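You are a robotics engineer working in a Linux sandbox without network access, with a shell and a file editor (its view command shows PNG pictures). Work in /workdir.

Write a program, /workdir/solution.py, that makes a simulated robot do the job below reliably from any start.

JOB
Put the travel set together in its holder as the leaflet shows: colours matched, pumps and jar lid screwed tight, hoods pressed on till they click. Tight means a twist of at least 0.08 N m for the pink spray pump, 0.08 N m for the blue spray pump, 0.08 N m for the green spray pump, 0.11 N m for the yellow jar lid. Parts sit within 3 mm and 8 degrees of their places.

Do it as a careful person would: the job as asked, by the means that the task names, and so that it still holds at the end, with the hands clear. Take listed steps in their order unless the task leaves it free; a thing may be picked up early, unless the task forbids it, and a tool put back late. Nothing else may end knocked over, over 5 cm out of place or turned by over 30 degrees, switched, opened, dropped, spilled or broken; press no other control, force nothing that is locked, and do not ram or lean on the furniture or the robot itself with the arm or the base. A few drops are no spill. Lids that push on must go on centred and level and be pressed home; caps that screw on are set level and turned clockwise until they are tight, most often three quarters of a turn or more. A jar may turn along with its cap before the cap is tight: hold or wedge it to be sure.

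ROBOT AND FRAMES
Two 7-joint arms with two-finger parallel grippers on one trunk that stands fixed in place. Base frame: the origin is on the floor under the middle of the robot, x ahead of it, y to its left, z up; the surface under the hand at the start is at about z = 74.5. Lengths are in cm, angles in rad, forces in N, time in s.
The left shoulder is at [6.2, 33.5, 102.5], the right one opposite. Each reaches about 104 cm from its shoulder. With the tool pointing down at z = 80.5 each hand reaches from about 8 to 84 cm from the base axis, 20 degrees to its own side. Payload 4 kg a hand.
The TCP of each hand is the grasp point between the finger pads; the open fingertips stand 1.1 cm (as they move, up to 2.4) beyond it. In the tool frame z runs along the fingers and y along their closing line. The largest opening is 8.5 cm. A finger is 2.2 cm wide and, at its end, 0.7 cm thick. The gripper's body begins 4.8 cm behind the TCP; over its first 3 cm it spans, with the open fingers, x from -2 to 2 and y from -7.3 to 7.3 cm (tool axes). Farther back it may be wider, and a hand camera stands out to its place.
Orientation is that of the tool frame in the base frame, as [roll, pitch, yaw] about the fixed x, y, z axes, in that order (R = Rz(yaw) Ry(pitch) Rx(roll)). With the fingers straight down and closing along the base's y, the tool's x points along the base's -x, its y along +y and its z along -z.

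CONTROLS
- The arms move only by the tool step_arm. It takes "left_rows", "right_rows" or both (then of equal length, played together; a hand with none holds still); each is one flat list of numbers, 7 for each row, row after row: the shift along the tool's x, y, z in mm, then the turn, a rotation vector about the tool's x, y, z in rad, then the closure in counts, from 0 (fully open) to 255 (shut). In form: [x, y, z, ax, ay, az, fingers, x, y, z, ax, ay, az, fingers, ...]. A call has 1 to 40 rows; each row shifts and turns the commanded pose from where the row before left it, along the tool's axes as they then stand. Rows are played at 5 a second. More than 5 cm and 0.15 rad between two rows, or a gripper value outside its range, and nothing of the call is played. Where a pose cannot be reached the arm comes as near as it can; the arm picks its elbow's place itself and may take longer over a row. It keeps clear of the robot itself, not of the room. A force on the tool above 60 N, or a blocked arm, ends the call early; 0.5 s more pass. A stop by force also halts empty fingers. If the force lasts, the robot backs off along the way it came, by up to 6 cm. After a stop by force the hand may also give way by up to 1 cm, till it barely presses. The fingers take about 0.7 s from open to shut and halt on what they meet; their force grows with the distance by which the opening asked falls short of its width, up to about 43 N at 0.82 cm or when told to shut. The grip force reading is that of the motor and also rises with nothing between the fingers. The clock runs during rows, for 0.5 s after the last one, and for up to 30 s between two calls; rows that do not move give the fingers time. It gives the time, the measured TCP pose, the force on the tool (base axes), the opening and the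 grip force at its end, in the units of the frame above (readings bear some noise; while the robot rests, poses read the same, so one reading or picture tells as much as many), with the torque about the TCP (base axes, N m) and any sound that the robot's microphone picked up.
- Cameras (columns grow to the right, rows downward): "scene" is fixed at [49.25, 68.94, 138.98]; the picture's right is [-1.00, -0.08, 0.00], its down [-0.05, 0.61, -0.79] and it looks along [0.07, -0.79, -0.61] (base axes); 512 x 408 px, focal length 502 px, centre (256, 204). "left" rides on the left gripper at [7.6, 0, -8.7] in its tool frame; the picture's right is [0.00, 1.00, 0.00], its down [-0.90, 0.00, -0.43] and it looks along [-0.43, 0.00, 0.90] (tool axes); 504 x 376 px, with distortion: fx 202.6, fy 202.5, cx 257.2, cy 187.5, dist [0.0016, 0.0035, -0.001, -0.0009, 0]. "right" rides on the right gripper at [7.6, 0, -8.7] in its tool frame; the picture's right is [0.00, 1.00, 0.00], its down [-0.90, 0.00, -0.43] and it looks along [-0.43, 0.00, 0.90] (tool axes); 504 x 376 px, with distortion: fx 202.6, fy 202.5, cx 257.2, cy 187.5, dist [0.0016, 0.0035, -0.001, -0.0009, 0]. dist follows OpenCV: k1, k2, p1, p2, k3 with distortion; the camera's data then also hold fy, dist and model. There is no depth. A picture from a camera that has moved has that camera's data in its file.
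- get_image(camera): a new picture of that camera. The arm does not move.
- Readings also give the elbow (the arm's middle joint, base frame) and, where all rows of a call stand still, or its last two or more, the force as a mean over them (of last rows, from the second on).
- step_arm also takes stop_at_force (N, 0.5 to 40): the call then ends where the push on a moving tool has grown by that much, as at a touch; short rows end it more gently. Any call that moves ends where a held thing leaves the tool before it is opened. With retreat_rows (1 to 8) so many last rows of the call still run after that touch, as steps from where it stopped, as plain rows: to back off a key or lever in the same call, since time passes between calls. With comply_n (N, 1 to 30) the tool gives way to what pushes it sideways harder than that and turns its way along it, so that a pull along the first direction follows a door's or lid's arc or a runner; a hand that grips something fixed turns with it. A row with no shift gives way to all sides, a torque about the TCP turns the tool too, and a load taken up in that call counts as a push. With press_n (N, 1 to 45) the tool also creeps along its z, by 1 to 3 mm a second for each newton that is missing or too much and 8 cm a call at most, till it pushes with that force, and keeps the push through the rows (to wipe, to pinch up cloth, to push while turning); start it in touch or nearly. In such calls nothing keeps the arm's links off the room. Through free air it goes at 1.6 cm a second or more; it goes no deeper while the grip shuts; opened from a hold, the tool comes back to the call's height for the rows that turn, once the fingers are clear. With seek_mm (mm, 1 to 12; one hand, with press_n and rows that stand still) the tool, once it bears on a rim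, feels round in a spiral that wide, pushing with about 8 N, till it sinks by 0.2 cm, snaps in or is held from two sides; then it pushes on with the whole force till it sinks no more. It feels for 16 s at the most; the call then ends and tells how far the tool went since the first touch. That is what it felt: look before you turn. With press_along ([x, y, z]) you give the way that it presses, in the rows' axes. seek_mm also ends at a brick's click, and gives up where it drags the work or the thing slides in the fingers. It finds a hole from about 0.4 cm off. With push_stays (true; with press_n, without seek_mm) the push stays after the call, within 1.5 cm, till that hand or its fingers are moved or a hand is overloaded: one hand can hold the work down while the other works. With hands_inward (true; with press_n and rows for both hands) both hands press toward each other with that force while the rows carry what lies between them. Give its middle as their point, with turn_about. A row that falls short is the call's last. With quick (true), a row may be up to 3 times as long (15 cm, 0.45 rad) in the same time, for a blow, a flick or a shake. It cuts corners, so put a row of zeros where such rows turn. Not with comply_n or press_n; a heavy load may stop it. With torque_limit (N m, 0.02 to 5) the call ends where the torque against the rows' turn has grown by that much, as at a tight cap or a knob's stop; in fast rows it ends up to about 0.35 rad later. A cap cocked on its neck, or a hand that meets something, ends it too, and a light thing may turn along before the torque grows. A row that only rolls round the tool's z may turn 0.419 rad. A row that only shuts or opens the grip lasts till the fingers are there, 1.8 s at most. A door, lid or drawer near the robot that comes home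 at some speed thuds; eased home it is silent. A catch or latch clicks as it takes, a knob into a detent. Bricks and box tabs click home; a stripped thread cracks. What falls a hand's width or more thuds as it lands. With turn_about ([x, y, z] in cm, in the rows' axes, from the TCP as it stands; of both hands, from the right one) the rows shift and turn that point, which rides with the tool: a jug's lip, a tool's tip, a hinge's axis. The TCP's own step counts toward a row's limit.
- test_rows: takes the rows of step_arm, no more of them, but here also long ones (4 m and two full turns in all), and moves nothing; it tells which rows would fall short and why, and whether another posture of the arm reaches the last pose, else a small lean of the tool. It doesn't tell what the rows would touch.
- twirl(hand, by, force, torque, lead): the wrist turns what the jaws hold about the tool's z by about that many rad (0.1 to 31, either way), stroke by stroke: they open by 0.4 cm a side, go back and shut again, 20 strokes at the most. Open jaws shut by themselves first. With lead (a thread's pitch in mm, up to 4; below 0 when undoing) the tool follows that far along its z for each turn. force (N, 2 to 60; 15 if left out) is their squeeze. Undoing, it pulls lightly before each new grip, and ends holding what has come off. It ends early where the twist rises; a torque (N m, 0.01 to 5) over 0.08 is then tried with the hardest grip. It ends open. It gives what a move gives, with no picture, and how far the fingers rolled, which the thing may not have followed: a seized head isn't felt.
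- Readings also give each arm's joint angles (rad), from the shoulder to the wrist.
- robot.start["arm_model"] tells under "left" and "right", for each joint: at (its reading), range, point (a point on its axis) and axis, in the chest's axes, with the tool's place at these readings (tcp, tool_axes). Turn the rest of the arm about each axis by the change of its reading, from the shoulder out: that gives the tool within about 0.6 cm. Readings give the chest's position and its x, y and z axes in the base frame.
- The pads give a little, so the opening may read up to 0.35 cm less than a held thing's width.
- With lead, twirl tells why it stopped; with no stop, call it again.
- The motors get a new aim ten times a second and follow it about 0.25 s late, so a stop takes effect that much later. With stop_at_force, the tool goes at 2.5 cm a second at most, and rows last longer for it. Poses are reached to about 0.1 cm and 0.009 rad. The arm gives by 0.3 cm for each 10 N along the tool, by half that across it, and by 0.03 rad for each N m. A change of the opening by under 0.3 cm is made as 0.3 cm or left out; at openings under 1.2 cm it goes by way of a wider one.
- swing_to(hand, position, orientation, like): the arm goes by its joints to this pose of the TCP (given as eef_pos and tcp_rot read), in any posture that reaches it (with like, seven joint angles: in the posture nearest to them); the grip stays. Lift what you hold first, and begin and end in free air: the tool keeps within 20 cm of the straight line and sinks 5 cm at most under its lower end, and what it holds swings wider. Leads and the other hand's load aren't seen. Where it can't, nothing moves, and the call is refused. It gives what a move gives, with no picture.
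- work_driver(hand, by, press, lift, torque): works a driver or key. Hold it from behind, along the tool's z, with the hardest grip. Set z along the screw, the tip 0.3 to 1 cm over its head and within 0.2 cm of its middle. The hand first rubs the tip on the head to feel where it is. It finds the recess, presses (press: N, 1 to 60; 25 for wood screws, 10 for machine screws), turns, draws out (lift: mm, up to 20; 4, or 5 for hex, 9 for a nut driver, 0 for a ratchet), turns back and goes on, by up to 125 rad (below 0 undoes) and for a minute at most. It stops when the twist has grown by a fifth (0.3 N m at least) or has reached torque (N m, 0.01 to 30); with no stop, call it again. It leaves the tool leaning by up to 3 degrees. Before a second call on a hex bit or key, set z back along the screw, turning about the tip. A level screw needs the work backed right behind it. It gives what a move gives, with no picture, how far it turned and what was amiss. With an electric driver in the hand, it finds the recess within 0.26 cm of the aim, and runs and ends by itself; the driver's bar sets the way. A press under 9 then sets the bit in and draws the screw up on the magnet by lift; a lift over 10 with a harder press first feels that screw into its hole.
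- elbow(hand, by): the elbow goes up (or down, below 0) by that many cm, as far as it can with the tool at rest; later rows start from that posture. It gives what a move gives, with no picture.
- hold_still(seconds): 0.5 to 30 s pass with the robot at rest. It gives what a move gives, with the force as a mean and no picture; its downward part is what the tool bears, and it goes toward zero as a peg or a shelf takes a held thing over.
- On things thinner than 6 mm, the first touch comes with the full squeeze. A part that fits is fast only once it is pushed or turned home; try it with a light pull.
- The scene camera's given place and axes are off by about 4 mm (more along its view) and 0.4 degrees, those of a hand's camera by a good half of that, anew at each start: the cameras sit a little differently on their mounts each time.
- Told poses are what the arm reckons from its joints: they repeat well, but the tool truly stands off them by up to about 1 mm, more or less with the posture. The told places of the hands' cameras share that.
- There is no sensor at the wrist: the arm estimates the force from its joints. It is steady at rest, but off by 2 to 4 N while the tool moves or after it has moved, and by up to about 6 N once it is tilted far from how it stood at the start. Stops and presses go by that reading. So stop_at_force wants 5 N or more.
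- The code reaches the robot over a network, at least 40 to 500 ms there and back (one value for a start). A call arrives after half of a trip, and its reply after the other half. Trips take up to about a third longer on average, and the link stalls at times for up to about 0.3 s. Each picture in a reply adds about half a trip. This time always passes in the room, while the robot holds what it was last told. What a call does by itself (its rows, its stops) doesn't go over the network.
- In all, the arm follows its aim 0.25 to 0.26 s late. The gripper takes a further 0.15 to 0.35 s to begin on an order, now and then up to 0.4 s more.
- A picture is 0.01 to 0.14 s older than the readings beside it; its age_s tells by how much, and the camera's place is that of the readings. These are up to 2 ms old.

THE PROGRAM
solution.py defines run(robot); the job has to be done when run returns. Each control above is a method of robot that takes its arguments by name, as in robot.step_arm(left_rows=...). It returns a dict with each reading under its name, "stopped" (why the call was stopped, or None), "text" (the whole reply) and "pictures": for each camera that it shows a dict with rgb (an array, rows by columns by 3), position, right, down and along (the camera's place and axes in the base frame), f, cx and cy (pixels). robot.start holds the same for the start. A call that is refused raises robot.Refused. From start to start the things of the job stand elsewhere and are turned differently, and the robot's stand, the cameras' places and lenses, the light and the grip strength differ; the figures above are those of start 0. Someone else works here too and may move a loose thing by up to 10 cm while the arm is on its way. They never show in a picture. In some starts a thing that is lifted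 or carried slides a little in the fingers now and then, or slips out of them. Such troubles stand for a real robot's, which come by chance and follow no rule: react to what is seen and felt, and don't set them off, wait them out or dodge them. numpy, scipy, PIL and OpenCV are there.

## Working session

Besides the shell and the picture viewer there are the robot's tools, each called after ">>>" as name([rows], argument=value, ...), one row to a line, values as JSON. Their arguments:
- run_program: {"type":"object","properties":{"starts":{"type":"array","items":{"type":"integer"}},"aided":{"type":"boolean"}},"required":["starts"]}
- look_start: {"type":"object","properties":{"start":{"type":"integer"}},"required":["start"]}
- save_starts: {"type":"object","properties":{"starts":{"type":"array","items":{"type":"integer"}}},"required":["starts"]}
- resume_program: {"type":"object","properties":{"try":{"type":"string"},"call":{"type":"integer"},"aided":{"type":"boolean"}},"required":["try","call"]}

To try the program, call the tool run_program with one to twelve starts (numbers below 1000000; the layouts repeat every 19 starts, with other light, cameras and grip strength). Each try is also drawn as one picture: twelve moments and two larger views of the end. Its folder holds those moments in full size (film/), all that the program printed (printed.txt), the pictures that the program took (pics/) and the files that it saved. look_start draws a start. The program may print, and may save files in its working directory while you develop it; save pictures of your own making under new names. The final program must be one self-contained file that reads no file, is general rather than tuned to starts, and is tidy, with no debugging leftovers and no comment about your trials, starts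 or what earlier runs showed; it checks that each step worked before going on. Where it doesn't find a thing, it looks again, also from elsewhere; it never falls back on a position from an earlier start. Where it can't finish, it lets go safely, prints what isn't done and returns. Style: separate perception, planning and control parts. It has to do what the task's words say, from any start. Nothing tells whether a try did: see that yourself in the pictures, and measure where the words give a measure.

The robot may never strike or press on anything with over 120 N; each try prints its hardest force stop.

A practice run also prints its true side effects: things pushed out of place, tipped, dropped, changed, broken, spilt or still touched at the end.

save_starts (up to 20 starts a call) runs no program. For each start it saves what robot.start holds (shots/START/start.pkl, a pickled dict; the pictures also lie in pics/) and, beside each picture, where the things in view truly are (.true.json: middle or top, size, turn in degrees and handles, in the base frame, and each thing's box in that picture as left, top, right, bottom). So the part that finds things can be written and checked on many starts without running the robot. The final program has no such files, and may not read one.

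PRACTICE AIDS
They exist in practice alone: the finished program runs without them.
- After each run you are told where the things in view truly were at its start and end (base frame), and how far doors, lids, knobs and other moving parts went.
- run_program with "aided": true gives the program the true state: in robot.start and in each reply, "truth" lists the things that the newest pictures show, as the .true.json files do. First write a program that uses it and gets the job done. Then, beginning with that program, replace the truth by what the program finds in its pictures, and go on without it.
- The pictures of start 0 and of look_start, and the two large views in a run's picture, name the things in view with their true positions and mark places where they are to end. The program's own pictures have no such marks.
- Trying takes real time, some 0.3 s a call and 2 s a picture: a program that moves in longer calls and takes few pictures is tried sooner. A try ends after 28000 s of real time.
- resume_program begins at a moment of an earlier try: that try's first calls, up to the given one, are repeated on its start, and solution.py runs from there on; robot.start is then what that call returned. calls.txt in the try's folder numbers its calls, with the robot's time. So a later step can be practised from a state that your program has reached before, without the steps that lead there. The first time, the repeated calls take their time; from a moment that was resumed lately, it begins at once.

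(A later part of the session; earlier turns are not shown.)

```bash
cd /workdir && cat src/a_common.py src/b_shapes.py src/c1_view.py
```

```text
import copy
import functools
import itertools
from dataclasses import dataclass

import cv2
import numpy as np
from scipy.spatial.transform import Rotation

X, Y, Z = np.eye(3)


def unit(v):
    return v / np.maximum(np.linalg.norm(v, axis=-1, keepdims=True), 1e-12)


def rot(vector):
    """Rotation matrix of a rotation vector."""
    return cv2.Rodrigues(np.asarray(vector, float))[0]


def rotvec(matrix):
    return Rotation.from_matrix(matrix).as_rotvec()


def angle_between(a, b):
    return float(np.arccos(np.clip(unit(a) @ unit(b), -1.0, 1.0)))


def turn_onto(a, b):
    """The smallest rotation that takes direction a to direction b."""
    axis = np.cross(a, b)
    if np.linalg.norm(axis) < 1e-9:
        axis = np.cross(a, X if abs(a[0]) < 0.9 else Y)
    return rot(unit(axis) * angle_between(a, b))


def heading(angle):
    return np.array([np.cos(angle), np.sin(angle), 0.0])


class Pose:
    """A rigid transform: rotation matrix R and position p (cm)."""

    def __init__(self, R=np.eye(3), p=(0.0, 0.0, 0.0)):
        self.R = np.array(R, float)
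        self.p = np.array(p, float)

    def __matmul__(self, other):
        return Pose(self.R @ other.R, self.R @ other.p + self.p)

    def apply(self, points):
        return np.asarray(points, float) @ self.R.T + self.p

    def local(self, points):
        return (np.asarray(points, float) - self.p) @ self.R

    def inverse(self):
        return Pose(self.R.T, -self.R.T @ self.p)

    def shifted(self, by):
        return Pose(self.R, self.p + by)

    def rolled(self, angle):
        """Turned about its own z."""
        return Pose(self.R @ rot(Z * angle), self.p)

    def toward(self, other, share):
        turn = rot(share * rotvec(self.R.T @ other.R))
        return Pose(self.R @ turn, self.p + share * (other.p - self.p))

    def gap_to(self, other):
        """Distance (cm) and angle (rad) to another pose."""
        return (float(np.linalg.norm(other.p - self.p)),
                float(np.linalg.norm(rotvec(self.R.T @ other.R))))

    @property
    def axis(self):
        return self.R[:, 2]

    @property
    def yaw(self):
        return float(np.arctan2(self.R[1, 0], self.R[0, 0]))


def pointing_down(yaw, lean=0.0):
    """Tool axes with the camera's side toward yaw; a positive lean swings the fingers that way."""
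    x = heading(yaw)
    return np.column_stack([x, np.cross(-Z, x), -Z]) @ rot(Y * lean)
# ======================================================================== shapes of things

NOTHING, WHITE, BLACK, HOLE, PINK, BLUE, GREEN, YELLOW, WOOD, TEAL = range(10)
COLOUR_NAMES = {PINK: "pink", BLUE: "blue", GREEN: "green", YELLOW: "yellow"}
SKIN = 0.01


def box(x, y, z, paint):
    """A box between the given pairs of bounds."""
    bounds = np.array([x, y, z], float)
    return False, bounds.mean(1), np.ptp(bounds, axis=1) / 2, paint


def drum(radius, z, paint, x=0.0, y=0.0):
    """An upright cylinder between two heights."""
    return True, (x, y, np.mean(z)), (radius, radius, np.ptp(z) / 2), paint


def about(middle, size):
    return middle - size / 2, middle + size / 2


def side_labels(width, label, z, paint):
    faces = [about(side * width / 2, SKIN) for side in (-1, 1)]
    return ([box(face, about(0, label), z, paint) for face in faces]
            + [box(about(0, label), face, z, paint) for face in faces])


class Shape:
    """Boxes and cylinders in a thing's own frame. The flat ones are prints and holes on it."""

    def __init__(self, solids):
        self.solids = solids
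        self.round, self.centre, self.half, self.paint = map(np.array, zip(*solids))
        self.flat = self.half.min(1) < SKIN
        self.thin = self.round & (self.half[:, 0] < 0.3)
        self.low, self.high = (self.centre - self.half).min(0), (self.centre + self.half).max(0)
        self.middle, self.width = (self.low + self.high) / 2, float(self.high[0] - self.low[0])
        self.radius = float(np.linalg.norm(self.high - self.low) / 2)

    def cast(self, origin, rays):
        """How far each unit ray goes till it meets the shape, and the paint that it meets."""
        start, rays = origin - self.centre, np.where(np.abs(rays) < 1e-9, 1e-9, rays)[:, None]
        first, second = (-self.half - start) / rays, (self.half - start) / rays
        enter, leave = np.minimum(first, second).max(2), np.maximum(first, second).min(2)
        if self.round.any():
            a = (rays[..., :2] ** 2).sum(2)
            b = (rays[..., :2] * start[:, :2]).sum(2)
            square = b ** 2 - a * ((start[:, :2] ** 2).sum(1) - self.half[:, 0] ** 2)
            root = np.sqrt(np.maximum(square, 0))
            enter = np.where(self.round, np.maximum(enter, (-b - root) / a), enter)
            leave = np.where(self.round, np.minimum(leave, (-b + root) / a), leave)
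        depth = np.where((enter < leave) & (enter > 0), enter, np.inf)
        nearest = depth.min(1)
        return nearest, np.where(np.isfinite(nearest), self.paint[depth.argmin(1)], NOTHING)

    def distance(self, points):
        """Signed distance of points from the shape."""
        best = np.full(points.shape[:-1], np.inf)
        for i in np.flatnonzero(~self.flat):
            offset = np.abs(points - self.centre[i])
            if self.round[i]:
                offset = np.stack([np.hypot(offset[..., 0], offset[..., 1]), offset[..., 2]], -1)
            over = offset - self.half[i, 3 - offset.shape[-1]:]
            outside = np.sqrt((np.maximum(over, 0) ** 2).sum(-1))
            best = np.minimum(best, outside + np.minimum(over.max(-1), 0))
        return best

    def surface(self, step, chosen):
        """Points on the uncovered faces of the chosen solids, with their outward areas."""
        points, areas = [], []
        for i in np.flatnonzero(chosen):
            half = self.half[i]
            for k, side in itertools.product((2,) if self.round[i] else range(3), (-1, 1)):
                spans = [[side * h] if j == k else spread(h, step) for j, h in enumerate(half)]
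                face = np.array(list(itertools.product(*spans)))
                area = 4 * np.prod(np.delete(half, k))
                if self.round[i]:
                    face, area = face[np.hypot(*face[:, :2].T) < half[0]], area * np.pi / 4
                if area > 0.1:
                    points.append(self.centre[i] + face)
                    areas.append(np.tile(np.eye(3)[k] * side * area / len(face), (len(face), 1)))
            if self.round[i] and not self.flat[i]:
                ring, levels = circle(half[0], step), spread(half[2], step)
                area = 4 * np.pi * half[0] * half[2] / (len(ring) * len(levels))
                points += [self.centre[i] + ring * half[0] + Z * level for level in levels]
                areas += [ring * area] * len(levels)
        points, areas = np.vstack(points), np.vstack(areas)
        bare = self.distance(points + 0.05 * unit(areas)) > 0
        return points[bare], areas[bare]

    def skin(self, least_step):
        """Points all over the outside, corners and rims included; bulky solids get them sparser."""
        points = []
        for is_round, centre, half in zip(self.round, self.centre, self.half):
            step = max(least_step, 0.5 * half.min())
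            grid = np.array(list(itertools.product(*(np.linspace(-h, h, int(2 * h / step) + 2) for h in half))))
            grid = grid[(np.abs(grid) > half - 1e-9).any(1)]
            if is_round:
                grid[:, :2] = unit(grid[:, :2]) * np.abs(grid[:, :2]).max(1, keepdims=True)
            points.append(centre + grid)
        points = np.vstack(points)
        return points[self.distance(points) > -0.05]

    def edges(self, step):
        """Points on all sharp edges, the edges' directions, and for flat solids their normal."""
        lines = []
        for is_round, centre, half in zip(self.round, self.centre, self.half):
            ends, normal = [(0,) if h < SKIN else (-h, h) for h in half], 1.0 * (half < SKIN)
            if is_round and half[0] > 0.45:
                ring = circle(half[0], step)
                lines += [(centre + ring * half[0] + Z * end, np.cross(Z, ring), normal) for end in ends[2]]
            for k in () if is_round else np.flatnonzero(half > SKIN):
                pitch = max(step, half[k] / 10)
                spans = [spread(half[k] - 0.1, pitch) if j == k else ends[j] for j in range(3)]
                lines.append((centre + np.array(list(itertools.product(*spans))), np.eye(3)[k], normal))
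        return tuple(map(np.vstack, zip(*(np.broadcast_arrays(*line) for line in lines))))

    def flanks(self, eye, step):
        """Points on the lines along which the cylinders' sides turn out of sight."""
        points = [np.empty((0, 3))]
        for i in np.flatnonzero(self.round & ~self.flat & ~self.thin):
            offset, radius = eye - self.centre[i], self.half[i, 0]
            swing = np.arccos(min(radius / max(np.hypot(*offset[:2]), 1e-6), 1.0))
            for side in (-1, 1):
                foot = self.centre[i] + radius * heading(np.arctan2(offset[1], offset[0]) + side * swing)
                points.append(foot + np.outer(spread(self.half[i, 2], step), Z))
        return np.vstack(points)


def spread(half, step):
    """Evenly spaced values that fill the range from -half to half."""
    count = max(1, round(2 * half / step))
    return ((np.arange(count) + 0.5) * 2 / count - 1) * half


def circle(radius, step):
    return np.array([heading(a) for a in spread(np.pi, min(step / radius, 0.8))])


POCKETS = {PINK: -8.6, BLUE: -3.2, GREEN: 2.2, YELLOW: 8.4}
POCKET_FLOOR = 0.5
HOLDER_TOP = 2.6
BOARD_TOP = 0.8


def holder_shape():
    solids = [box(about(0, 23.2), about(0, 6.8), (0, HOLDER_TOP), WHITE)]
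    for paint, x in POCKETS.items():
        mouth = 4.3 if paint == YELLOW else 3.5
        solids += [box(about(x, mouth), about(0, mouth), about(HOLDER_TOP, SKIN), HOLE),
                   box(about(x, 2.8), about(-2.8, 0.7), about(HOLDER_TOP, SKIN), paint),
                   box(about(x, 2.8), about(-3.4, SKIN), about(1.3, 1.2), paint)]
    return Shape(solids)


def bottle_shape(paint):
    return Shape([box(about(0, 3.2), about(0, 3.2), (0, 7.1), WHITE), drum(0.9, (7.1, 8.4), WHITE),
                  drum(0.63, about(8.4, SKIN), HOLE)] + side_labels(3.2, 2.3, (4.0, 7.0), paint))


def jar_shape(paint):
    return Shape([box(about(0, 4), about(0, 4), (0, 3.2), WHITE), drum(1.73, (3.2, 4.3), WHITE),
                  drum(1.41, about(4.3, SKIN), HOLE)] + side_labels(4, 3.1, (1.85, 3.1), paint))


def pump_shape(paint):
    return Shape([drum(1.26, (0, 1.5), paint), drum(0.83, (1.5, 2.08), paint),
                  drum(0.65, (2.08, 3.5), WHITE), drum(0.37, (-1.5, 0), WHITE),
                  drum(0.2, (-6.2, -1.5), WHITE)])


def hood_shape(paint):
    return Shape([drum(1.15, (0, 2.6), paint)])


def lid_shape(paint):
    return Shape([drum(2.07, (0, 1.3), paint)])


@dataclass(frozen=True)
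class Fit:
    """How a kind of part is held and where it goes."""

    base: str             # the kind of thing that it sits on
    set_at: float         # its height over the base's origin when just set on
    home_at: float        # and when fastened
    slack: float          # how much higher it may be let go
    overrun: float        # how much deeper the fingers need room
    pinch_heights: tuple  # where on its main body the grip may be centred
    turns: float = 0.0    # the length of its thread


FITS = {"bottle": Fit("holder", POCKET_FLOOR, POCKET_FLOOR, 1.2, 0.3, (5.9, 5.0, 6.6)),
        "jar": Fit("holder", POCKET_FLOOR, POCKET_FLOOR, 1.2, -0.35, (2.9, 2.5, 3.2)),
        "pump": Fit("bottle", 7.75, 7.2, 0.35, 0.25, (0.75, 1.05, 1.35), 2.0),
        "hood": Fit("pump", 1.7, 1.58, 0.25, 0.25, (1.3, 1.7, 2.1)),
        "lid": Fit("jar", 3.95, 3.45, 0.22, 0.25, (0.7, 0.9, 1.15, 0.2), 1.5)}


def board_shape():
    return Shape([box(about(0, 22), about(0, 18), (0, BOARD_TOP), WOOD)])


def rack_shape():
    return Shape([box(about(0, 21), about(0, 19), (0, BOARD_TOP), WOOD),
                  box(about(0, 17), about(4.5, 3.4), (BOARD_TOP, 7.4), WOOD)]
                 + [drum(0.58, about(7.4, SKIN), HOLE, x, 4.5) for x in (-6, 0, 6)])


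def fingertip(gap):
    """How far the fingertips stand beyond the TCP at this opening."""
    return float(np.sqrt(5.75 ** 2 - (gap / 2 - 0.57) ** 2) - 3.3)


def hand_shape(gap, fingers_only=False):
    """The gripper with its camera and wrist, in the tool frame."""
    tip, pad = fingertip(gap), gap / 2
    solids = [box(about(0, 4), about(0, min(14.6, 12.4 + gap / 2)), (-7.8, -4.8), BLACK)]
    for side in (-1, 1):
        solids += [box(about(0, 2.2), (side * pad, side * (pad + 0.8)), (tip - 3.8, tip), BLACK),
                   box(about(0, 2.2), (side * pad, side * (pad + 1.45)), (tip - 3.8, tip - 1.6), BLACK),
                   box(about(0, 3.9), (side * pad, side * (pad + 3.05)), (-5.5, tip - 3.6), BLACK)]
    if not fingers_only:
        solids += [drum(4.3, (-14, -6.3), BLACK), drum(4.8, (-30, -14), BLACK),
                   box((3, 9.6), about(0, 4.4), (-12.5, -8), BLACK),
                   box((-7, -3), about(0, 4), (-13.5, -8.5), BLACK)]
    return Shape(solids)
# ======================================================================== perception: pictures

OPPONENT = np.array([[1, -1, 0] / np.sqrt(2), [1, 1, -2] / np.sqrt(6)], np.float32)
HUES = [(WOOD, 50, 80, 0.15), (YELLOW, 71, 95, 0.33), (YELLOW, 67, 95, 0.46),
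        (PINK, -25, 41, 0.14), (GREEN, 103, 192, 0.13), (TEAL, 195, 226, 0.2),
        (BLUE, 226, 260, 0.17)]
TINTS = np.zeros((TEAL + 1, 3))
TINTS[PINK:] = [heading(hue)[:2] @ OPPONENT for hue in np.radians([5, 240, 170, 78, 65, 212])]


def white_balanced(rgb):
    """The picture with the most common near-grey made neutral."""
    pixels = rgb[::4, ::4].reshape(-1, 3) + 1.0
    pixels = pixels[(pixels.mean(1) > 60) & (pixels.max(1) < 250)]
    tints, grey = np.log(pixels / pixels.mean(1, keepdims=True)), np.zeros(3)
    for radius in (0.2, 0.12, 0.08, 0.05):
        near = np.linalg.norm(tints - grey, axis=1) < radius
        if near.sum() > 100:
            grey = np.median(tints[near], axis=0)
    return np.clip(rgb / np.exp(grey), 0, 255).astype(np.uint8)


def classify(rgb):
    """The paint of each pixel, by hue and saturation."""
    smooth = cv2.GaussianBlur(rgb.astype(np.float32), (0, 0), 0.7)
    light = smooth.mean(2)
    chroma = smooth @ OPPONENT.T / (light[..., None] + 3)
    hue = np.degrees(np.arctan2(chroma[..., 1], chroma[..., 0]))
    saturation = np.linalg.norm(chroma, axis=2)
    paints = np.where(light < 30, BLACK, WHITE).astype(np.uint8)
    for paint, first, last, least in HUES:
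        paints[((hue - first) % 360 < last - first) & (saturation > least)
               & (saturation * light > 6)] = paint
    return paints


class Camera:
    """A hand's camera. The correction takes its told pose to its true one."""

    def __init__(self):
        self.correction = Pose()


class View:
    """An undistorted picture with its camera, and the hand that took it."""

    def __init__(self, picture, camera, tool, gap):
        self.camera, self.tool = camera, tool
        self.told = Pose(np.column_stack([picture[k] for k in ("right", "down", "along")]),
                         picture["position"])
        self.lens = np.array([[picture["f"], 0, picture["cx"]],
                              [0, picture.get("fy", picture["f"]), picture["cy"]], [0, 0, 1]])
        rgb = cv2.undistort(picture["rgb"], self.lens, np.array(picture.get("dist", [0.0] * 5)))
        self.rgb = white_balanced(rgb)
        self.paints = classify(self.rgb)
        self.size = np.array(self.paints.shape[::-1])
        self.paints[:3], self.paints[-3:], self.paints[:, :3], self.paints[:, -3:] = (NOTHING,) * 4
        self.paints = self.without(hand_shape(gap, fingers_only=True), tool).paints

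    def without(self, shape, pose):
        """The view with what this body covers left out."""
        coarse = self.size // 4
        _, paints = cast([(shape, pose)], self.pose.p, self.rays(pixel_grid((0, 0), coarse) * 4 + 1.5))
        hidden = (paints != NOTHING).reshape(coarse[::-1]).astype(np.uint8) * 255
        hidden = cv2.resize(hidden, tuple(self.size), interpolation=cv2.INTER_LINEAR) > 64
        view = copy.copy(self)
        view.paints = self.paints * (cv2.dilate(hidden.astype(np.uint8), np.ones((5, 5))) == 0)
        return view

    def from_tool(self):
        """The same view in the frame of the tool that took it."""
        view = copy.copy(self)
        view.told, view.tool = self.tool.inverse() @ self.told, Pose()
        return view

    @property
    def pose(self):
        return self.told @ self.camera.correction

    def project(self, points):
        seen = self.pose.local(points) @ self.lens.T
        return seen[..., :2] / np.maximum(seen[..., 2:], 1e-3)

    def rays(self, pixels):
        plane = (pixels - self.lens[:2, 2]) / np.diag(self.lens)[:2]
        return unit(np.concatenate([plane, np.ones_like(plane[..., :1])], -1)) @ self.pose.R.T

    def paints_at(self, pixels):
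        column, row = np.moveaxis(np.clip(np.rint(pixels), 0, self.size - 1).astype(int), -1, 0)
        return self.paints[row, column]

    def sees(self, points):
        return self.paints_at(self.project(points)) != NOTHING

    def scale_at(self, point):
        """Pixels per cm."""
        return self.lens[0, 0] / np.linalg.norm(point - self.pose.p)

    def standing_out(self, way, width):
        """By what factor (as a logarithm) pixels differ from what lies around a feature that wide."""
        blue = np.log(cv2.GaussianBlur(self.rgb[..., 2].astype(np.float32), (0, 0), 0.7) + 15)
        return cv2.morphologyEx(blue, way, np.ones((2 * int(width / 2) + 3,) * 2, np.uint8))

    def streaks(self, width):
        """How much each pixel looks like part of a thin white tube (0 to 1)."""
        bright, dark = (self.standing_out(way, width) for way in (cv2.MORPH_TOPHAT, cv2.MORPH_BLACKHAT))
        return np.clip((bright + 0.7 * dark - 0.04) / 0.2, 0, 1) * (self.paints == WHITE)

    def hollows(self, width):
        """How much each pixel looks like part of a dark opening (-1 to 1)."""
        return np.clip((self.standing_out(cv2.MORPH_BLACKHAT, 1.2 * width) - 0.35) / 0.3, -1, 1)


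def pixel_grid(corner, size):
    return np.stack(np.meshgrid(np.arange(size[0]), np.arange(size[1])), -1).reshape(-1, 2) + corner


def sample(image, pixels):
    """Bilinear lookup at a 2-D array of pixel positions."""
    return cv2.remap(image, pixels.astype(np.float32), None, cv2.INTER_LINEAR)


def cast(bodies, eye, rays):
    """Depth and paint of what each ray meets first among (shape, pose) pairs."""
    depths, paints = np.full(len(rays), np.inf), np.full(len(rays), NOTHING)
    for shape, pose in bodies:
        middle = pose.apply(shape.middle) - eye
        near = np.flatnonzero(middle @ middle - np.maximum(rays @ middle, 0) ** 2 < shape.radius ** 2)
        if len(near):
            depth, paint = shape.cast(pose.local(eye), rays[near] @ pose.R)
            nearer = depth < depths[near]
            depths[near[nearer]], paints[near[nearer]] = depth[nearer], paint[nearer]
    return depths, paints
```

```bash
cd /workdir && cat src/c2_fit.py
```

```text
# ======================================================================== perception: model fitting

GRAZING = 0.25


class Model:
    """A shape with the sample points by which it is compared with pictures."""

    def __init__(self, shape, step=0.4):
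        self.shape, self.step = shape, step
        self.edges = shape.edges(step * 0.75)
        self.patches = {paint: shape.surface(step, shape.paint == paint)
                        for paint in sorted(set(shape.paint)) if paint >= HOLE}
        self.colours = [paint for paint in self.patches if paint != HOLE]
        points, areas = map(np.vstack, zip(*(self.patches[paint] for paint in self.colours)))
        self.anchor = np.average(points, axis=0, weights=np.linalg.norm(areas, axis=1))
        slant = unit(np.array([0.5, 0.3, 1.0]))
        self.visible_area = sum(np.maximum(areas @ slant - GRAZING * np.linalg.norm(areas, axis=1), 0).sum()
                                for _, areas in self.patches.values())
        self.opening = 2 * shape.half[shape.paint == HOLE, 0].max(initial=0)
        self.tube = np.array([shape.centre[i] + Z * level for i in np.flatnonzero(shape.thin)
                              for level in spread(shape.half[i, 2], step / 2)]).reshape(-1, 3)
        self.hull = np.vstack([self.edges[0][::3], self.tube - 0.1 * Z])
        self.outline = shape.skin(0.7 * step + 0.4)


class Evidence:
    """Rates many poses at once by how much of a model's colour the views show, in square cm."""

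    def __init__(self, model, views, others, near, reach, floor=-np.inf):
        self.model, self.floor, self.layers = model, floor, []
        for view in views:
            maps = self.maps(view, others, near, reach)
            self.layers.append((view.pose, view.lens @ view.pose.R.T, maps))

    def maps(self, view, others, near, reach):
        covered = np.zeros(view.paints.shape, np.uint8)
        middle, span = view.project(near), reach * view.scale_at(near) * 1.5
        low, high = (np.clip(middle + way * span, 0, view.size).astype(int) // 2 for way in (-1, 1))
        if others and np.all(high > low):
            rays = view.rays(pixel_grid(low, high - low) * 2 + 0.5)
            depths, paints = cast(others, view.pose.p, rays)
            ahead = ((depths < np.linalg.norm(near - view.pose.p) - 0.5)
                     & (view.pose.p[2] + np.minimum(depths, 999) * rays[:, 2] > near[2] - 0.3))
            taken = np.isin(paints, list(self.model.patches))
            patch = (ahead | taken).reshape((high - low)[::-1]).repeat(2, 0).repeat(2, 1)
            covered[2 * low[1]:2 * high[1], 2 * low[0]:2 * high[0]] = patch
        known = (view.paints != NOTHING) & (cv2.dilate(covered, np.ones((3, 3))) == 0)
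        maps = {}
        for paint in self.model.colours:
            alike = (view.paints == BLACK) | ({paint, WOOD} == {YELLOW, WOOD}) & (view.paints == WOOD)
            maps[paint] = np.where(view.paints == paint, 1.0, np.where(alike, -0.3, -1.0))
        if self.model.opening:
            maps[HOLE] = view.hollows(self.model.opening * view.scale_at(near))
        if len(self.model.tube):
            maps[WHITE] = view.streaks(0.5 * view.scale_at(near))
        return {paint: cv2.GaussianBlur((value * known).astype(np.float32), (0, 0), 0.7)
                for paint, value in maps.items()}

    def __call__(self, turns, places):
        total = np.zeros(len(places))
        for camera, lens, maps in self.layers:
            eyes = np.einsum("nj,njk->nk", camera.p - places, turns)
            ranges = np.linalg.norm(eyes - self.model.anchor, axis=1, keepdims=True)
            matrices, origins = (lens @ turns).transpose(0, 2, 1), (places - camera.p) @ lens.T

            def lookup(paint, points):
                seen = points @ matrices + origins[:, None]
                return sample(maps[paint], seen[..., :2] / np.maximum(seen[..., 2:], 1e-3))

            for paint, (points, areas) in self.model.patches.items():
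                facing = (eyes @ areas.T - (points * areas).sum(1)) / ranges
                facing = np.maximum(facing - GRAZING * np.linalg.norm(areas, axis=1), 0)
                total += (facing * lookup(paint, points)).sum(1)
            if len(self.model.tube):
                total += 2.0 * lookup(WHITE, self.model.tube).mean(1)
        sunk = self.floor - 0.2 - (turns[:, 2] @ self.model.hull.T).min(1) - places[:, 2]
        return total / max(len(self.layers), 1) - 2 * np.maximum(sunk, 0)


def climb(evidence, turns, near, stride, swing, random):
    """Improves all the given orientations by random steps. Returns the best poses, best first."""
    anchor = evidence.model.anchor
    middles = near + random.normal(size=(len(turns), 3)) * stride * 0.5

    def rate(turns, middles):
        return evidence(turns, middles - turns @ anchor)

    scores = rate(turns, middles)
    for shrink in np.geomspace(1, 0.07, 48):
        size = shrink * random.uniform(0.2, 1, (len(turns), 1))
        twist = random.normal(size=middles.shape) * swing * size * random.integers(0, 2, size.shape)
        new_turns = Rotation.from_rotvec(twist).as_matrix() @ turns
        new_middles = middles + random.normal(size=middles.shape) * stride * size
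        new_scores = rate(new_turns, new_middles)
        better = new_scores > scores
        turns = np.where(better[:, None, None], new_turns, turns)
        middles = np.where(better[:, None], new_middles, middles)
        scores = np.maximum(scores, new_scores)
        order = np.argsort(-scores)[:max(40, round(len(scores) * 0.97))]
        turns, middles, scores = turns[order], middles[order], scores[order]
    return [Pose(turn, middle - turn @ anchor) for turn, middle in zip(turns, middles)]


class Outline:
    """The edges of a model that one view shows, each matched with an edge in the picture."""

    def __init__(self, model, pose, view, others, reach):
        self.view = view
        self.predict(model, pose, others)
        self.offsets, self.strengths = np.zeros((2, len(self.points)))
        if len(self.points):
            self.match(reach)

    def predict(self, model, pose, others):
        view, bodies = self.view, [(model.shape, pose)] + others
        eye = view.pose.p
        upright = np.vstack([model.shape.flanks(pose.local(eye), model.step * 0.75), model.tube])
        points, tangents, faces = map(np.vstack, zip(model.edges, (upright, 0 * upright + Z, 0 * upright)))
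        tube = np.arange(len(points)) >= len(points) - len(model.tube)
        open_to_view = np.abs((unit(pose.local(eye) - points) * faces).sum(1)) >= GRAZING * faces.sum(1)
        points, tangents = pose.apply(points), tangents @ pose.R.T
        pixels, rays = view.project(points), unit(points - eye)
        normals = unit(view.project(points + 0.02 * tangents) - pixels)[:, ::-1] * (1, -1)
        keep = open_to_view & (np.abs((rays * tangents).sum(1)) < 0.93)
        for side in (-2, 2):
            keep &= view.paints_at(pixels + side * normals) != NOTHING
        ranges = np.linalg.norm(points - eye, axis=1) - np.where(tube, 0.6, 0.08)
        keep[keep] = cast(bodies, eye, rays[keep])[0] > ranges[keep]
        points, pixels, normals, tube = points[keep], pixels[keep], normals[keep], tube[keep]
        before, after = (cast(bodies, eye, view.rays(pixels + side * normals))[1] for side in (-1.2, 1.2))
        own = np.isin(np.arange(TEAL + 1), list(model.patches))
        flip = own[after] & (~own[before] | (after == HOLE))
        inner, outer = np.where(flip, after, before), np.where(flip, before, after)
        self.points, self.pixels, self.tube = points, pixels, tube
        self.normals = np.where(flip[:, None], -normals, normals)
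        self.paints = np.where(own[inner] & (inner != outer) & ~tube, inner, WHITE)
        self.coloured = self.paints >= PINK

    def match(self, reach):
        steps = np.arange(-reach - 2, reach + 2.1, 0.5)
        lines = self.pixels[:, None] + steps[:, None] * self.normals[:, None]
        along = self.normals[:, None, ::-1] * (1, -1)
        profiles = np.mean([sample(self.view.rgb, lines + k * along) for k in (-1, 0, 1)], axis=0)
        light = profiles.mean((1, 2))[:, None] + 10
        slope = (profiles[:, 6:-2] - profiles[:, 2:-6]) / light[..., None]
        met, paints = self.view.paints_at(lines), self.paints[:, None]
        inside = (met == paints) | (paints == YELLOW) & (met == WOOD)
        leaves = (inside[:, :-8] | inside[:, 2:-6] | inside[:, 4:-4]) & (met[:, 8:] != paints)
        colour = np.maximum(-(slope * TINTS[paints]).sum(2), 0)
        plain = np.where(paints == HOLE, np.maximum(slope.mean(2), 0), np.abs(slope.mean(2)))
        response = np.where(self.coloured[:, None], colour, plain)
        if self.tube.any():
            response[self.tube] = self.ridges(lines[self.tube, 4:-4], self.normals[self.tube])
        steps = steps[4:-4]
        peak = np.zeros(response.shape, bool)
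        peak[:, 1:-1] = (response[:, 1:-1] >= response[:, :-2]) & (response[:, 1:-1] > response[:, 2:])
        merit = np.minimum(response, 0.3) * peak * (leaves | ~self.coloured[:, None])
        best = np.clip(np.argmax(merit * np.exp(-(steps / reach) ** 2), axis=1), 1, len(steps) - 2)
        rows = np.arange(len(best))
        left, middle, right = (response[rows, best + k] for k in (-1, 0, 1))
        fraction = np.clip((right - left) / np.maximum(4 * middle - 2 * left - 2 * right, 1e-6), -0.5, 0.5)
        self.offsets = steps[best] + 0.5 * fraction
        self.strengths = np.clip((merit[rows, best] - 0.02) / np.where(self.coloured, 0.05, 0.12), 0, 1)

    def ridges(self, lines, normals):
        """How much the picture along each line is brighter or darker than on both sides of it."""
        width = 1.2 + 0.22 * self.view.scale_at(self.points[self.tube].mean(0))
        along = normals[:, None, ::-1] * (1, -1)
        left, middle, right = (
            np.log(np.mean([sample(self.view.rgb, lines + side * width * normals[:, None] + k * along)
                            for k in (-2, -1, 0, 1, 2)], axis=0)[..., 1:].mean(2) + 15) for side in (-1, 0, 1))
        contrast = middle - (left + right) / 2
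        return np.maximum(np.maximum(contrast, -0.6 * contrast) - 0.3 * np.abs(left - right), 0)

    def support(self, tolerance=1.2):
        """How well each edge point is borne out by the picture (0 to 1)."""
        return self.strengths / (1 + (self.offsets / tolerance) ** 4)

    def equations(self, pivot, tolerance):
        """Weighted offsets and their derivatives by the thing's and by the camera's motion."""
        camera = self.view.pose
        seen = camera.local(self.points)
        across = self.normals * np.diag(self.view.lens)[:2] / seen[:, 2:]
        slope = np.column_stack([across, -(across * seen[:, :2]).sum(1) / seen[:, 2]])
        in_room = slope @ camera.R.T
        weights = np.sqrt(self.support(tolerance) * np.where((self.paints == WHITE) & ~self.tube, 0.3, 1.0))[:, None]
        return (weights[:, 0] * self.offsets,
                weights * np.hstack([np.cross(self.points - pivot, in_room), in_room]),
                -weights * np.hstack([np.cross(seen, slope), slope]))


FREE = np.array([0.5, 0.5, 0.5, 1.0, 1.0, 1.0])
FLAT = np.array([1e-4, 1e-4, 0.5, 1.0, 1.0, 1e-3])
SEATED = np.array([0.1, 0.1, 0.1, 0.3, 0.3, 0.3])
NEARBY = np.array([0.004, 0.004, 0.04, 0.1, 0.1, 0.06])
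SLIDING = np.array([0.003, 0.003, 0.003, 0.02, 0.05, 0.15])
SWINGING = np.array([0.01, 0.1, 0.01, 0.3, 0.05, 0.05])
MOUNT = np.array([0.005, 0.005, 0.005, 0.2, 0.2, 0.3])
PIXEL_DOUBT = 1.5


def refine(model, pose, views, others, doubt=FREE, frame=np.eye(3), calibrate=(),
           reaches=(5, 4, 3, 2.5, 2.5, 2)):
    """Moves a pose till the model's edges lie on those in the views.

    doubt is how far the pose may be off (three turns, three shifts, along the axes of frame).
    The cameras named in calibrate are corrected along with it.
    """
    start, axes = pose, np.kron(np.eye(2), frame.T)
    prior = np.diag(1 / np.concatenate([doubt] + [MOUNT] * len(calibrate)))
    prior[:6, :6] = prior[:6, :6] @ axes
    for reach in reaches:
        pivot = pose.apply(model.anchor)
        drift = [rotvec(pose.R @ start.R.T), pivot - start.apply(model.anchor)]
        drift += [part for c in calibrate for part in (rotvec(c.correction.R), c.correction.p)]
        matrix, target = [prior * PIXEL_DOUBT], [-prior @ np.concatenate(drift) * PIXEL_DOUBT]
        for view in views:
            offsets, by_thing, by_camera = Outline(model, pose, view, others, reach).equations(pivot, reach / 2)
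            matrix.append(np.hstack([by_thing] + [by_camera * (c is view.camera) for c in calibrate]))
            target.append(offsets)
        step = np.linalg.lstsq(np.vstack(matrix), np.concatenate(target), rcond=None)[0].reshape(-1, 2, 3)
        turn = rot(step[0, 0])
        pose = Pose(turn @ pose.R, pivot + step[0, 1] + turn @ (pose.p - pivot))
        for camera, (twist, shift) in zip(calibrate, step[1:]):
            camera.correction = camera.correction @ Pose(rot(twist), shift)
    return pose


def edge_support(model, pose, views, others):
    """The shares of coloured and of plain edge points that the views bear out, and the former's count."""
    outlines = [Outline(model, pose, view, others, 2.5) for view in views]
    support = np.concatenate([outline.support() for outline in outlines])
    coloured = np.concatenate([outline.coloured for outline in outlines])
    return (support[coloured].sum() / (coloured.sum() + 5),
            support[~coloured].sum() / ((~coloured).sum() + 5), int(coloured.sum()))


def facing_points(points, normals, view, others):
    """Which surface points a view shows, and not too slantwise."""
    rays = points - view.pose.p
    seen = ((-unit(rays) * normals).sum(1) > 0.3) & view.sees(points)
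    return seen & (cast(others, view.pose.p, unit(rays))[0] > np.linalg.norm(rays, axis=1) - 0.1)


def presence(model, pose, views, others):
    """How many pixels of its colours a thing should fill in the views, and the share that it does."""
    expected = matched = 0.0
    for view, paint in itertools.product(views, model.colours):
        points, areas = pose.apply(model.patches[paint][0]), model.patches[paint][1] @ pose.R.T
        seen = facing_points(points, unit(areas), view, others + [(model.shape, pose)])
        pixels = (unit(view.pose.p - points) * areas).sum(1) * seen * view.scale_at(pose.p) ** 2
        met = view.paints_at(view.project(points))
        expected += pixels[met != BLACK].sum()
        matched += pixels[(met == paint) | (paint == YELLOW) & (met == WOOD) & (model.opening > 0)].sum()
    return expected, matched / max(expected, 1.0)


def end_brightness(model, pose, views, others, top):
    """How bright one end of a cap looks beside the rest of it; None if no view shows that end."""
    points, areas = model.patches[model.colours[0]]
    on_end = (areas[:, 2] * (1 if top else -1) > 0) & (np.hypot(*points[:, :2].T) < 0.85 * model.shape.high[0])
    points, normals, ratios = pose.apply(points), unit(areas) @ pose.R.T, []
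    for view in views:
        seen = facing_points(points, normals, view, others)
        if (seen & on_end).sum() > 0.4 * on_end.sum():
            light = sample(view.rgb, view.project(points)[None])[0].mean(1)
            ratios.append(np.percentile(light[seen & on_end], 15) / np.percentile(light[seen], 75))
    return float(np.mean(ratios)) if ratios else None
```

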